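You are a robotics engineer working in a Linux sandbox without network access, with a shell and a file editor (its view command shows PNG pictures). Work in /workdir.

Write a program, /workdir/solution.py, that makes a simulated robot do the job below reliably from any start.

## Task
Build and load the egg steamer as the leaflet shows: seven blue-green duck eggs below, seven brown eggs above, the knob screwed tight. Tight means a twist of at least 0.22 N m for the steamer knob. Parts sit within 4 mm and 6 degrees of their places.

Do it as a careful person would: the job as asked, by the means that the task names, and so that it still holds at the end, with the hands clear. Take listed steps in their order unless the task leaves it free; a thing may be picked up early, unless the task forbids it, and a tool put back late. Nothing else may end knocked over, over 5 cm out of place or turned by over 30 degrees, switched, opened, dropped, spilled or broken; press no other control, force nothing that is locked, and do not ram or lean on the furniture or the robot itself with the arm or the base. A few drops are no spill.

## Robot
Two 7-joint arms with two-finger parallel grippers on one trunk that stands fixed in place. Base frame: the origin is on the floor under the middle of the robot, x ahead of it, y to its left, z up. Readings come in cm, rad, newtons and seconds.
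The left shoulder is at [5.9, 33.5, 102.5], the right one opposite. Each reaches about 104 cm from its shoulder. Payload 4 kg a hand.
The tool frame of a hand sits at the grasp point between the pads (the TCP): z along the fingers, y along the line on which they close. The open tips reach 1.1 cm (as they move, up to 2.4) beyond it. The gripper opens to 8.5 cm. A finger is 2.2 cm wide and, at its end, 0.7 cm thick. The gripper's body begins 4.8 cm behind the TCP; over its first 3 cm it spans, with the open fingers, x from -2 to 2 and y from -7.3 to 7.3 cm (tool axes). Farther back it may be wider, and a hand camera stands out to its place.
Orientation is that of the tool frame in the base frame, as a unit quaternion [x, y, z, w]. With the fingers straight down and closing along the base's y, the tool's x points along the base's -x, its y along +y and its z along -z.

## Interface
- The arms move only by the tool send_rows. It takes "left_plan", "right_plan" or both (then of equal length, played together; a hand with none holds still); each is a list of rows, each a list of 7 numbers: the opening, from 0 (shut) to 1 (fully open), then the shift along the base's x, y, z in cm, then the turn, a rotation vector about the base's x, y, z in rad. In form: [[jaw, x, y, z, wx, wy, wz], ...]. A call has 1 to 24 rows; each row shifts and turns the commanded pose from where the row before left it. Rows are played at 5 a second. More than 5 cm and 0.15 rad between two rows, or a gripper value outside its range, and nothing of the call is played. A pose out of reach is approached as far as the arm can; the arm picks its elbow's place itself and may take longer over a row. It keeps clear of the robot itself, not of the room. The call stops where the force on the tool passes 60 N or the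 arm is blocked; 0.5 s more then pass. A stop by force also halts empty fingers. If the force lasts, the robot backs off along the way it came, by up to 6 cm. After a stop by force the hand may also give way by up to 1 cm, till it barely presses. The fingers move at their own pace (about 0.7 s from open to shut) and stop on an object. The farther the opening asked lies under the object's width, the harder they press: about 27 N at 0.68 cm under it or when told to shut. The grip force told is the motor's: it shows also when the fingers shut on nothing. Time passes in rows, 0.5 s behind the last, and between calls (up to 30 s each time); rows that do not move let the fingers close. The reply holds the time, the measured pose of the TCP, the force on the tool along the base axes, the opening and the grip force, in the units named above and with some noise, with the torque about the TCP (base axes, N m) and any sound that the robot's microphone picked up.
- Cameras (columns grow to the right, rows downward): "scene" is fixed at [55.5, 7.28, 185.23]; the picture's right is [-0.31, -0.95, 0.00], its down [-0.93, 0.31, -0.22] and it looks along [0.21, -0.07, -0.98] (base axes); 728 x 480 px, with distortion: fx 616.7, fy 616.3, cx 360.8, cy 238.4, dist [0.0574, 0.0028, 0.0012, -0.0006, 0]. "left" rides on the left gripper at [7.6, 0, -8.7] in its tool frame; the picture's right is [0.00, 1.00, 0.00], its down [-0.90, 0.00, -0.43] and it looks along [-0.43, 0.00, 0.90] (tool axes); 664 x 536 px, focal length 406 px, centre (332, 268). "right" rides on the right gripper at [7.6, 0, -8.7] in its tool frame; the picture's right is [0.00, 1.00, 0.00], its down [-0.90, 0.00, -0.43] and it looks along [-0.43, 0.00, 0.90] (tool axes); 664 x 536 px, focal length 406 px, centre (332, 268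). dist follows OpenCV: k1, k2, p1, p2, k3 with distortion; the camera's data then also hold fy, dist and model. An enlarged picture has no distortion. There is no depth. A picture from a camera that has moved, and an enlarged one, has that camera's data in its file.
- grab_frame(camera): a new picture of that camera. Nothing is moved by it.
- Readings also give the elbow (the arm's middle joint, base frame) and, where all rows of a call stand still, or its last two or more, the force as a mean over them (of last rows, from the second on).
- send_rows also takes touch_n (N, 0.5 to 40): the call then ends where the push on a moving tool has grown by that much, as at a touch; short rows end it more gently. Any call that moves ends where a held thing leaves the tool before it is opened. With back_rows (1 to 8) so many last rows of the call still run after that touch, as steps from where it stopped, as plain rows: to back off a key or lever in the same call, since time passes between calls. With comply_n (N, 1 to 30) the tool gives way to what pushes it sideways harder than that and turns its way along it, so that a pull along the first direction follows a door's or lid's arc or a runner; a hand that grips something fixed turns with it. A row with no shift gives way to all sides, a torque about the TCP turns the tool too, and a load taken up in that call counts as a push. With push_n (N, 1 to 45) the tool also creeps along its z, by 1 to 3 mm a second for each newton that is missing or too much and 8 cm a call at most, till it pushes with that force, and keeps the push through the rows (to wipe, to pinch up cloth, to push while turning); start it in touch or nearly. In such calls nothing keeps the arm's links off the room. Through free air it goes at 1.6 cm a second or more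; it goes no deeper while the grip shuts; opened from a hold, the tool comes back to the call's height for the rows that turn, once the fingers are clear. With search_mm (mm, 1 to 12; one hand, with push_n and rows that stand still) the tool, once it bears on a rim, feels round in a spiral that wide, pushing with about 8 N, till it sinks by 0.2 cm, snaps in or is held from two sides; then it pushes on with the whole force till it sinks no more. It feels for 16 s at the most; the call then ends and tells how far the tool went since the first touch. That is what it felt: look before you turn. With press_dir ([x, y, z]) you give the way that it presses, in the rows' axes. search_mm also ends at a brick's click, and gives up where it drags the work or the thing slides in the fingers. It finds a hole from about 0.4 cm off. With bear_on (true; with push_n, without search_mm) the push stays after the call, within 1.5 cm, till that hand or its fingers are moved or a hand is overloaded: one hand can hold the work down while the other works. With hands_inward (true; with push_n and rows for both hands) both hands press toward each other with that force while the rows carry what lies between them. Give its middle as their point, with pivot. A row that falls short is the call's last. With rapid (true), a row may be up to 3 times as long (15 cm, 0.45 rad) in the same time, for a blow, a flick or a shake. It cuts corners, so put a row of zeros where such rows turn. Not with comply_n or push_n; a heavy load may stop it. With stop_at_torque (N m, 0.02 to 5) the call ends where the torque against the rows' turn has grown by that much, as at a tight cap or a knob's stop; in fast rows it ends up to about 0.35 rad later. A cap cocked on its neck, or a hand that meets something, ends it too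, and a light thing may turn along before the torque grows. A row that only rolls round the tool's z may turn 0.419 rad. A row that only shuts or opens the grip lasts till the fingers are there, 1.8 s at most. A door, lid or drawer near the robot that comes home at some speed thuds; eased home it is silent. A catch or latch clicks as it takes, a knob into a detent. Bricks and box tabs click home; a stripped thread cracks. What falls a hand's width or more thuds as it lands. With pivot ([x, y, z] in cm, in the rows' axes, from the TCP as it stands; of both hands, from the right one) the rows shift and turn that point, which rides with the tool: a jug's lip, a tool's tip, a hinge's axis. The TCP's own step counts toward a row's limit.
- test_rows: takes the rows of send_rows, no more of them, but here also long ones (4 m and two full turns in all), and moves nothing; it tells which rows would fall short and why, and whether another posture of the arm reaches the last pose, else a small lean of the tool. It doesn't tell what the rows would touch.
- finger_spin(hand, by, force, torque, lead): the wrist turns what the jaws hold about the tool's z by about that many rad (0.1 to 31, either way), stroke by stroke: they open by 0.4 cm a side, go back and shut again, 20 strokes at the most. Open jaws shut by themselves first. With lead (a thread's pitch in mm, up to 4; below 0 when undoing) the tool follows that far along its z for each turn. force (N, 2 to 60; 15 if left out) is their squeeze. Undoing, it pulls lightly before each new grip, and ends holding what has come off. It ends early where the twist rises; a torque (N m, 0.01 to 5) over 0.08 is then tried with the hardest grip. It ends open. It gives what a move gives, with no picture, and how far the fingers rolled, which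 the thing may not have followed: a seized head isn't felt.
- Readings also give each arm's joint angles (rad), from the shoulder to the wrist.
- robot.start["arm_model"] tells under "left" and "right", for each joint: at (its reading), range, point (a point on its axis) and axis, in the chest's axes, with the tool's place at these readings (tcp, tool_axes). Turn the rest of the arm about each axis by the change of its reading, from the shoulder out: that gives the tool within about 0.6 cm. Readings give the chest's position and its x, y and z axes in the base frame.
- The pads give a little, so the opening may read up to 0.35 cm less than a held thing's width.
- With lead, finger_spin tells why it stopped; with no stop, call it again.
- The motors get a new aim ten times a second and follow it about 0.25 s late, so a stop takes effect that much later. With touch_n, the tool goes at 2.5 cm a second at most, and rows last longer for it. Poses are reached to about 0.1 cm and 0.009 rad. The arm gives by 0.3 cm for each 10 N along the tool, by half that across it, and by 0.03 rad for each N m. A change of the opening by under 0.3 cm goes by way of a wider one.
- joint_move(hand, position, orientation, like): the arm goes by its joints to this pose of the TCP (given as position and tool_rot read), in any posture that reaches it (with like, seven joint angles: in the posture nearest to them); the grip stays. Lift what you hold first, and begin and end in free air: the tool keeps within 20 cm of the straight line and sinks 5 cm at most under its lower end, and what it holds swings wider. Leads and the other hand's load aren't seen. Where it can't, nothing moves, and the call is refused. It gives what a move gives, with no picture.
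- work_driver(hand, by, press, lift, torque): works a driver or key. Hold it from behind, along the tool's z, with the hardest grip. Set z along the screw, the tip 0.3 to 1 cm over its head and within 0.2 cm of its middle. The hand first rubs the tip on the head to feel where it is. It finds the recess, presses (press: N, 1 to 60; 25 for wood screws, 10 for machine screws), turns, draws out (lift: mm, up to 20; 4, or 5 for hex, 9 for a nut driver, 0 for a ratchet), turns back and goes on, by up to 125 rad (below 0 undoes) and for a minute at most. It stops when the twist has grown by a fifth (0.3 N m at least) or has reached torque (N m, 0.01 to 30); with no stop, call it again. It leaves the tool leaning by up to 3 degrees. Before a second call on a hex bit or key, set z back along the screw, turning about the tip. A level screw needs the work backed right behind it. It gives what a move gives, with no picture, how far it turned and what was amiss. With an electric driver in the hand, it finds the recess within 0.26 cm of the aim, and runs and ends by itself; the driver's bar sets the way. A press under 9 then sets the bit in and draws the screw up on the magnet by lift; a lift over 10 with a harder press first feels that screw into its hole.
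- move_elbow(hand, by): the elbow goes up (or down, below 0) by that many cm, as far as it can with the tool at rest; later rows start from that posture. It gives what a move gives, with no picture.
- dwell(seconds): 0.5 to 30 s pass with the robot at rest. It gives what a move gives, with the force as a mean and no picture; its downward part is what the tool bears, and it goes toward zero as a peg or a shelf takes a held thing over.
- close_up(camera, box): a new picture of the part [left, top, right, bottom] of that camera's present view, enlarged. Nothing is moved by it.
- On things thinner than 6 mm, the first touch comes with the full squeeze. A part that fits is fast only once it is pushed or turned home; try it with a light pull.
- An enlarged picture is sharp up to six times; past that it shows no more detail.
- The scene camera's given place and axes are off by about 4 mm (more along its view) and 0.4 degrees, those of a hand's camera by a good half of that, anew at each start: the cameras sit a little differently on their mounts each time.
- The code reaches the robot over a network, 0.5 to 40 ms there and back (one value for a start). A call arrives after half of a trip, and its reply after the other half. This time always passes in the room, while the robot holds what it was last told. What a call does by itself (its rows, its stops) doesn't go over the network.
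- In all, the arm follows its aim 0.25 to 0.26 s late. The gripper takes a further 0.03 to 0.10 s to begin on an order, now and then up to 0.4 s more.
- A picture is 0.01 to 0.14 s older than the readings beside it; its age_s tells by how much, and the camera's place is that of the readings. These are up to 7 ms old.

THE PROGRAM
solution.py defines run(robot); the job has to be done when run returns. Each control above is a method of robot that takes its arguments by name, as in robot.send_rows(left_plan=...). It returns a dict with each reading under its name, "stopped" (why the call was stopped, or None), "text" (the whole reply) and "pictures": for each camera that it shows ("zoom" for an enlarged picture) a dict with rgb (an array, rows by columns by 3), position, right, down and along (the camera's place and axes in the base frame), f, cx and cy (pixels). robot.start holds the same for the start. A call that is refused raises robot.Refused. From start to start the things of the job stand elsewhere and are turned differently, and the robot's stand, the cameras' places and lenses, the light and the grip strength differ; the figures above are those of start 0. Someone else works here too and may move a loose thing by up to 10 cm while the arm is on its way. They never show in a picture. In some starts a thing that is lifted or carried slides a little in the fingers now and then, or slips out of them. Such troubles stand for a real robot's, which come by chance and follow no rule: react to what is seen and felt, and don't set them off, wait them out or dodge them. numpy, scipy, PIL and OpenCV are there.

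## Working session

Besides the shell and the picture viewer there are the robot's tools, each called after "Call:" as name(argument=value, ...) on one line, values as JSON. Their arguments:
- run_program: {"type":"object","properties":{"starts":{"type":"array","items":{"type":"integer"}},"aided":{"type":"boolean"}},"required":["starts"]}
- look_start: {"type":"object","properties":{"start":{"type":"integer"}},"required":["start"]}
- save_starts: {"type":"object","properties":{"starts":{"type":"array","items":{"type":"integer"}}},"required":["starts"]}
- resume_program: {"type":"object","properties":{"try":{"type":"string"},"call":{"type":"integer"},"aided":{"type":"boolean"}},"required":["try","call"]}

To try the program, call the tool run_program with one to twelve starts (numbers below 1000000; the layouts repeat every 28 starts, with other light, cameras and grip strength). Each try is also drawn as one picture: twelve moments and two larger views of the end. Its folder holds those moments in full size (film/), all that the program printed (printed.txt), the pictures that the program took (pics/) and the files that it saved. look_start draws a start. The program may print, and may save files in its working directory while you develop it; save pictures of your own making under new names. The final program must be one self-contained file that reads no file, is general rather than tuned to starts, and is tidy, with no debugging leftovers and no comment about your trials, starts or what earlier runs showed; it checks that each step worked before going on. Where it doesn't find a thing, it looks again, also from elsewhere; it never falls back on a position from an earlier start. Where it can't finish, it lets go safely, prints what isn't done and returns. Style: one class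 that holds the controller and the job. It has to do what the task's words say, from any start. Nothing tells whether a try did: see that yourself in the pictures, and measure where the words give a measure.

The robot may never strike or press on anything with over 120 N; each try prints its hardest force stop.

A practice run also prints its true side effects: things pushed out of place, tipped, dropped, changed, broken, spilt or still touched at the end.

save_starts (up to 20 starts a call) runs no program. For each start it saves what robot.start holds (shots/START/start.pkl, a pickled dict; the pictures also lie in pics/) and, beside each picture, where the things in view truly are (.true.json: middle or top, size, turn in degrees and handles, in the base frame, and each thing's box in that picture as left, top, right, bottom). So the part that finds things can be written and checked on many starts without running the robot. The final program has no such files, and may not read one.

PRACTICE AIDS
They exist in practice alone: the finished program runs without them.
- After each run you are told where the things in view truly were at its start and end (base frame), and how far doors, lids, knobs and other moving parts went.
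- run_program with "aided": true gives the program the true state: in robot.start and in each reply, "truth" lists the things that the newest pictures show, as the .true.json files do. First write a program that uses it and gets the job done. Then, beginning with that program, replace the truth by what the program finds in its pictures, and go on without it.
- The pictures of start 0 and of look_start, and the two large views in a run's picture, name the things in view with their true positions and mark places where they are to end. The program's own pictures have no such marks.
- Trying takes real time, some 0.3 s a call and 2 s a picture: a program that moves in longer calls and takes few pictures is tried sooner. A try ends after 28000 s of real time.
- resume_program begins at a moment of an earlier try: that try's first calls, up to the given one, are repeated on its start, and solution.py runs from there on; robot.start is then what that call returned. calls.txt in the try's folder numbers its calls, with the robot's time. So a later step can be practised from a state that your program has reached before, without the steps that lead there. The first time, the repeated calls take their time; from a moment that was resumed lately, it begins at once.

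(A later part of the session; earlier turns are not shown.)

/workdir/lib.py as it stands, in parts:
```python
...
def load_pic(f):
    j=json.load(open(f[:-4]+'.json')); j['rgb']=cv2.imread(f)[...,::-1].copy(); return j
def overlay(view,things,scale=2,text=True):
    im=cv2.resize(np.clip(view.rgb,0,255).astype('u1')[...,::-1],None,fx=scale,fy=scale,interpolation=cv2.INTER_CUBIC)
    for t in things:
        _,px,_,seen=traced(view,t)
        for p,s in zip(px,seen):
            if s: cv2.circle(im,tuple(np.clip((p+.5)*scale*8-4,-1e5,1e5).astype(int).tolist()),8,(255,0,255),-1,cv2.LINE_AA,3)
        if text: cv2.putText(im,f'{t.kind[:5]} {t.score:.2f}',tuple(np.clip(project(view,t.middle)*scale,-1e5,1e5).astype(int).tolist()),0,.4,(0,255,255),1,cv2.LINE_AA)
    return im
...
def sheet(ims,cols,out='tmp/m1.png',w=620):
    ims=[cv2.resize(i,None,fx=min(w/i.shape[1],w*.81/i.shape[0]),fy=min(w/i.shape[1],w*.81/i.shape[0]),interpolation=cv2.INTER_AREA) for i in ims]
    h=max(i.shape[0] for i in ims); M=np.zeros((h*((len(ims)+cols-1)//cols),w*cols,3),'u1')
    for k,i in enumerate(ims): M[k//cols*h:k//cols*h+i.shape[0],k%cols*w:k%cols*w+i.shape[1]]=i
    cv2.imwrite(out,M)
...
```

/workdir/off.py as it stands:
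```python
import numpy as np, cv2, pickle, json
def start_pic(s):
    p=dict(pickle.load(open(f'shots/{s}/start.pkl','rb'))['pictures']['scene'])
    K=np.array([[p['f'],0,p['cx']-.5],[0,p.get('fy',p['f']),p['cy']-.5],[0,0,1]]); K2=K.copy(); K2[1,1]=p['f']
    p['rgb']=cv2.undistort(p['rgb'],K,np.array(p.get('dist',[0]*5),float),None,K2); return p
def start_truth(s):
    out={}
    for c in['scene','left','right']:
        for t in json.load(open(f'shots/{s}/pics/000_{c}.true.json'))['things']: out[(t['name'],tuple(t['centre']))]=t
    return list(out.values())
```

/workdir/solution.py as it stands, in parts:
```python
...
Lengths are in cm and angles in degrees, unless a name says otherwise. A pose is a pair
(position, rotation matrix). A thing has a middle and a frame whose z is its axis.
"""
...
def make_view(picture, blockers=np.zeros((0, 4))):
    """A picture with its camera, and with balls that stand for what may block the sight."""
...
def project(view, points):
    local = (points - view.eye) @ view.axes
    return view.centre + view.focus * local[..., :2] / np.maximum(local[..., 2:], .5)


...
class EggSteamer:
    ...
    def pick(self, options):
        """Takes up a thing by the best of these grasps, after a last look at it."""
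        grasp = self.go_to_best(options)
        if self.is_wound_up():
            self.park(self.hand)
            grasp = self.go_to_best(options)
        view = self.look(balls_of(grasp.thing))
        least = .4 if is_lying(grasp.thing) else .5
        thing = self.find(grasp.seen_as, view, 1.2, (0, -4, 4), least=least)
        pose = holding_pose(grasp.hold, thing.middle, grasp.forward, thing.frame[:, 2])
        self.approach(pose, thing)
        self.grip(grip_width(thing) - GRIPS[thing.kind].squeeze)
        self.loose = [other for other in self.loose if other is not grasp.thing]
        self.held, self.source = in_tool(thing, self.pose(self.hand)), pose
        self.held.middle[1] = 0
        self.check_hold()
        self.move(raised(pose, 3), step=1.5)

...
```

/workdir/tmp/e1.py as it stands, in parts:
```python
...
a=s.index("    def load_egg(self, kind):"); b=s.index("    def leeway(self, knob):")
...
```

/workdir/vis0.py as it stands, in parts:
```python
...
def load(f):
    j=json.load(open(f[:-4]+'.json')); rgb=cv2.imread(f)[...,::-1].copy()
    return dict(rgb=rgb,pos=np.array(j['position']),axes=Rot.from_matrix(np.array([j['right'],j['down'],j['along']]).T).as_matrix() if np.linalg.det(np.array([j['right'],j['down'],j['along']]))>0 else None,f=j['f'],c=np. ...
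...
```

View /workdir/tmp/m1.png

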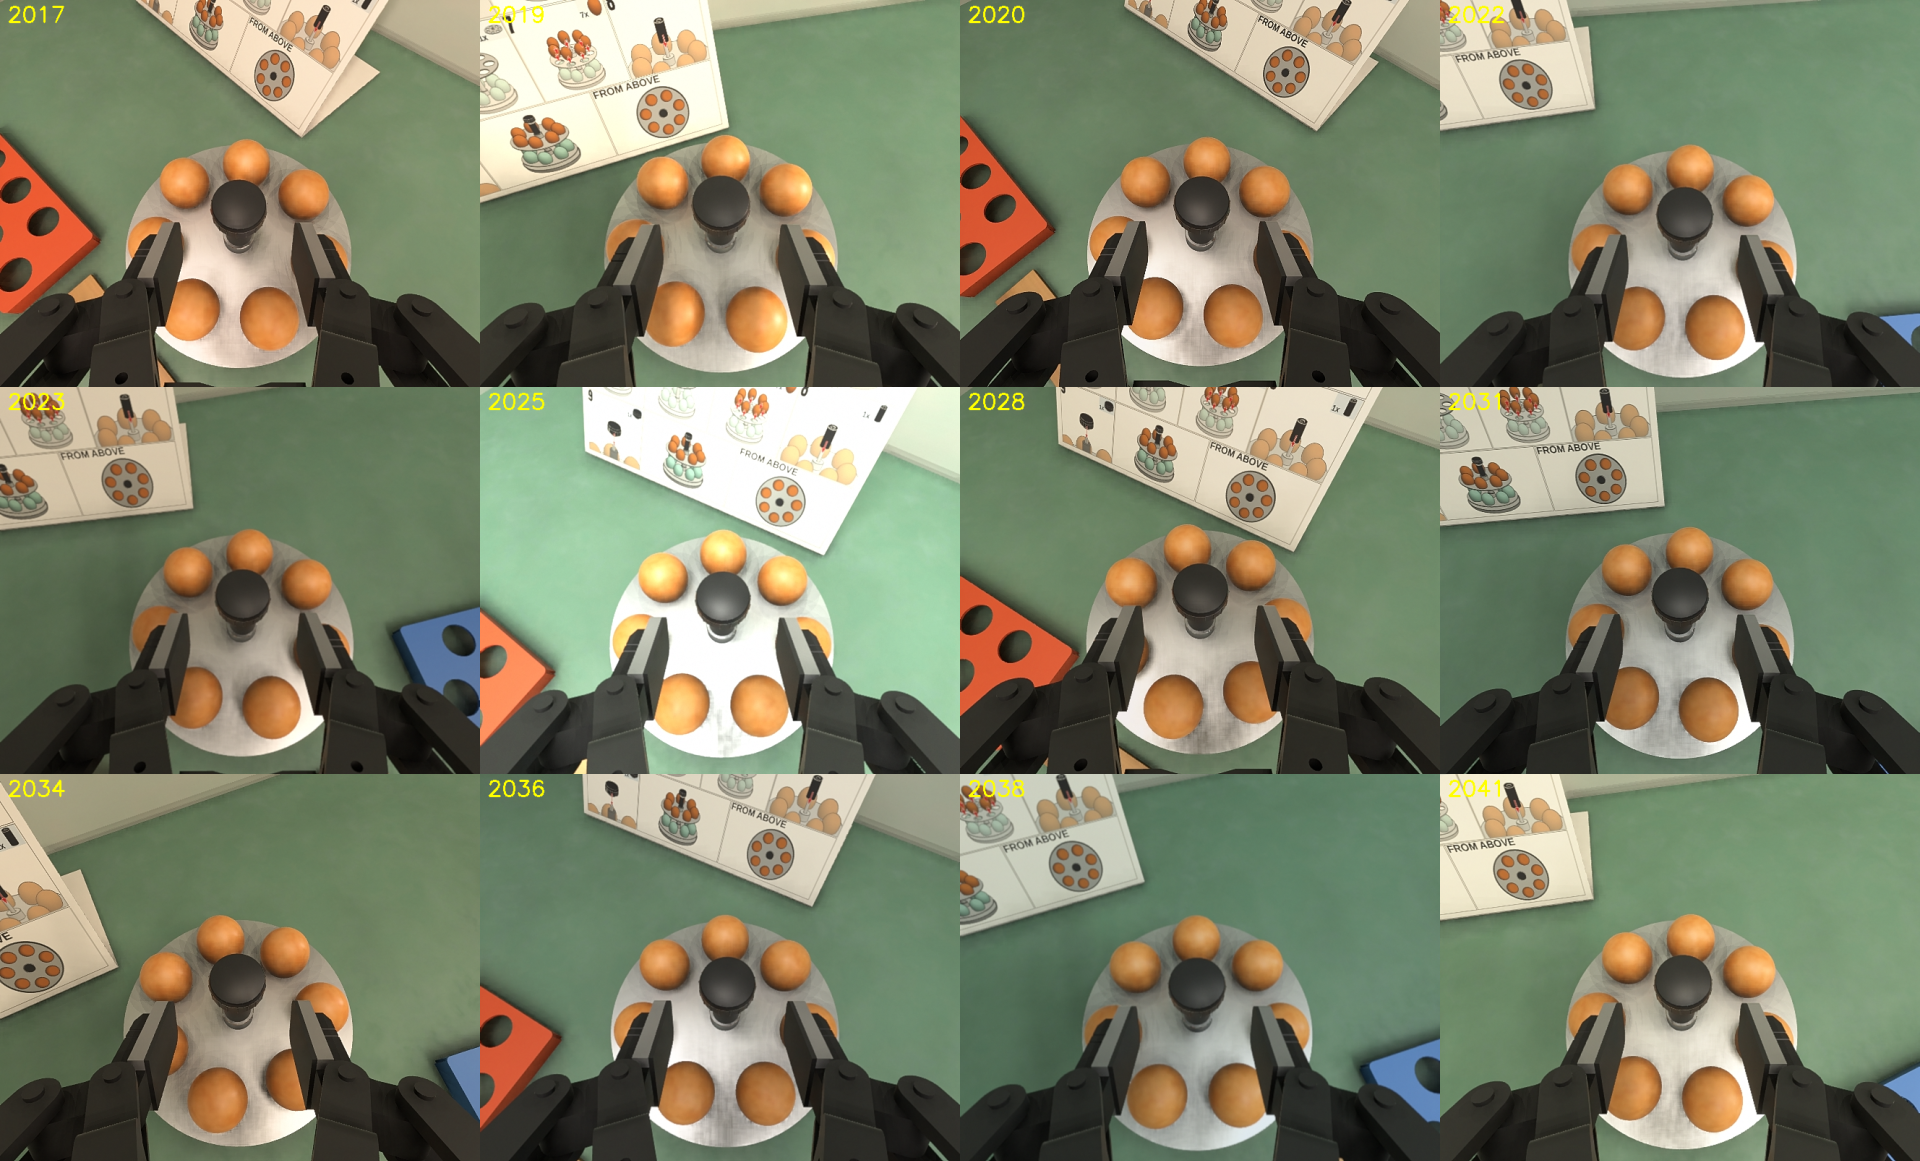

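View /workdir/tmp/m2.png

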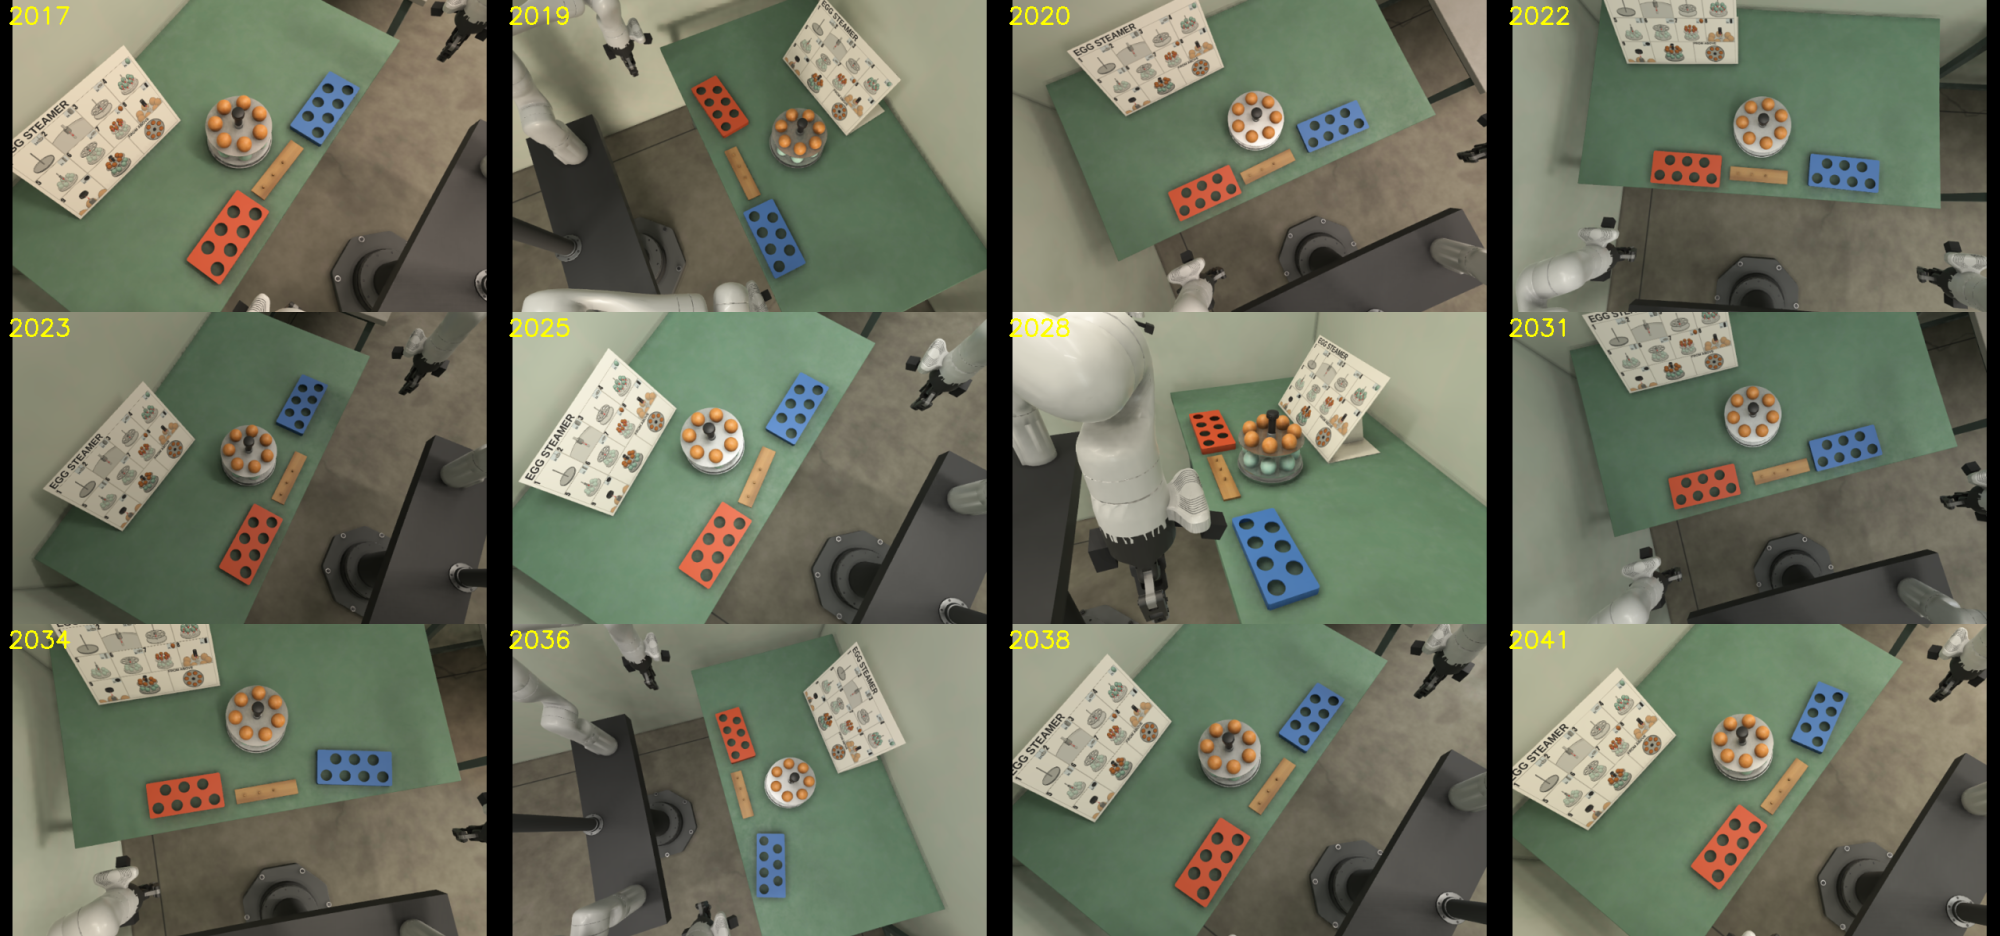

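```bash
cd /workdir; cat > tmp/t_s.py <<'EOF'
from lib import *
ims=[]
for s in (2022,2031,2036,2041,2023):
    fs=sorted(glob.glob(f'runs/063_start{s}/pics/*_zoom.png'),key=lambda f:int(os.path.basename(f).split('_')[0]))
    high=[k for k,f in enumerate(fs) if json.load(open(f[:-4]+'.json'))['position'][2]>124]
    k=high[4]
    print(s,high[:8],[os.path.basename(f)[:3] for f in fs[k-3:k+3]])
    for j,name in ((high[2],'before'),(k-1,'last look'),(k,'after'),(k+1,'after')):
        v=make_view(load_pic(fs[j])); im=overlay(v,[],1)
        if name!='last look':
            px=project(v,np.array([[48,28,74],[48,-28,74],[92,28,74],[92,-28,74]])); a=np.clip(px.min(0),0,v.size).astype(int); b=np.clip(px.max(0),0,v.size).astype(int)
            im=im[a[1]:b[1],a[0]:b[0]].copy()
        cv2.putText(im,f'{s} {name}',(5,22),0,.7,(0,255,255),2); ims.append(im)
sheet(ims,4,'tmp/m1.png',480)
EOF
./py tmp/t_s.py; cmp solution.py runs/063_start2041/solution.py && echo same; grep -n "open(\|pickle\|truth\|print(" solution.py
```

```text
2022 [0, 1, 8, 9, 19, 20, 37, 38] ['113', '120', '127', '140', '145', '151']
2031 [0, 1, 8, 9, 19, 20] ['117', '128', '135', '144', '150', '156']
2036 [0, 1, 8, 9, 19, 20] ['112', '117', '125', '134', '140', '146']
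2041 [0, 1, 8, 9, 19, 20] ['106', '114', '121', '130', '136', '142']
2023 [0, 1, 8, 9, 19, 20] ['114', '122', '129', '136', '142', '148']
same
1750:                print(f'Setback: {trouble}.')
1759:        print('Not done: ' + ', '.join(self.to_do()) if self.to_do() else 'The steamer is built.')
```

View /workdir/tmp/m1.png

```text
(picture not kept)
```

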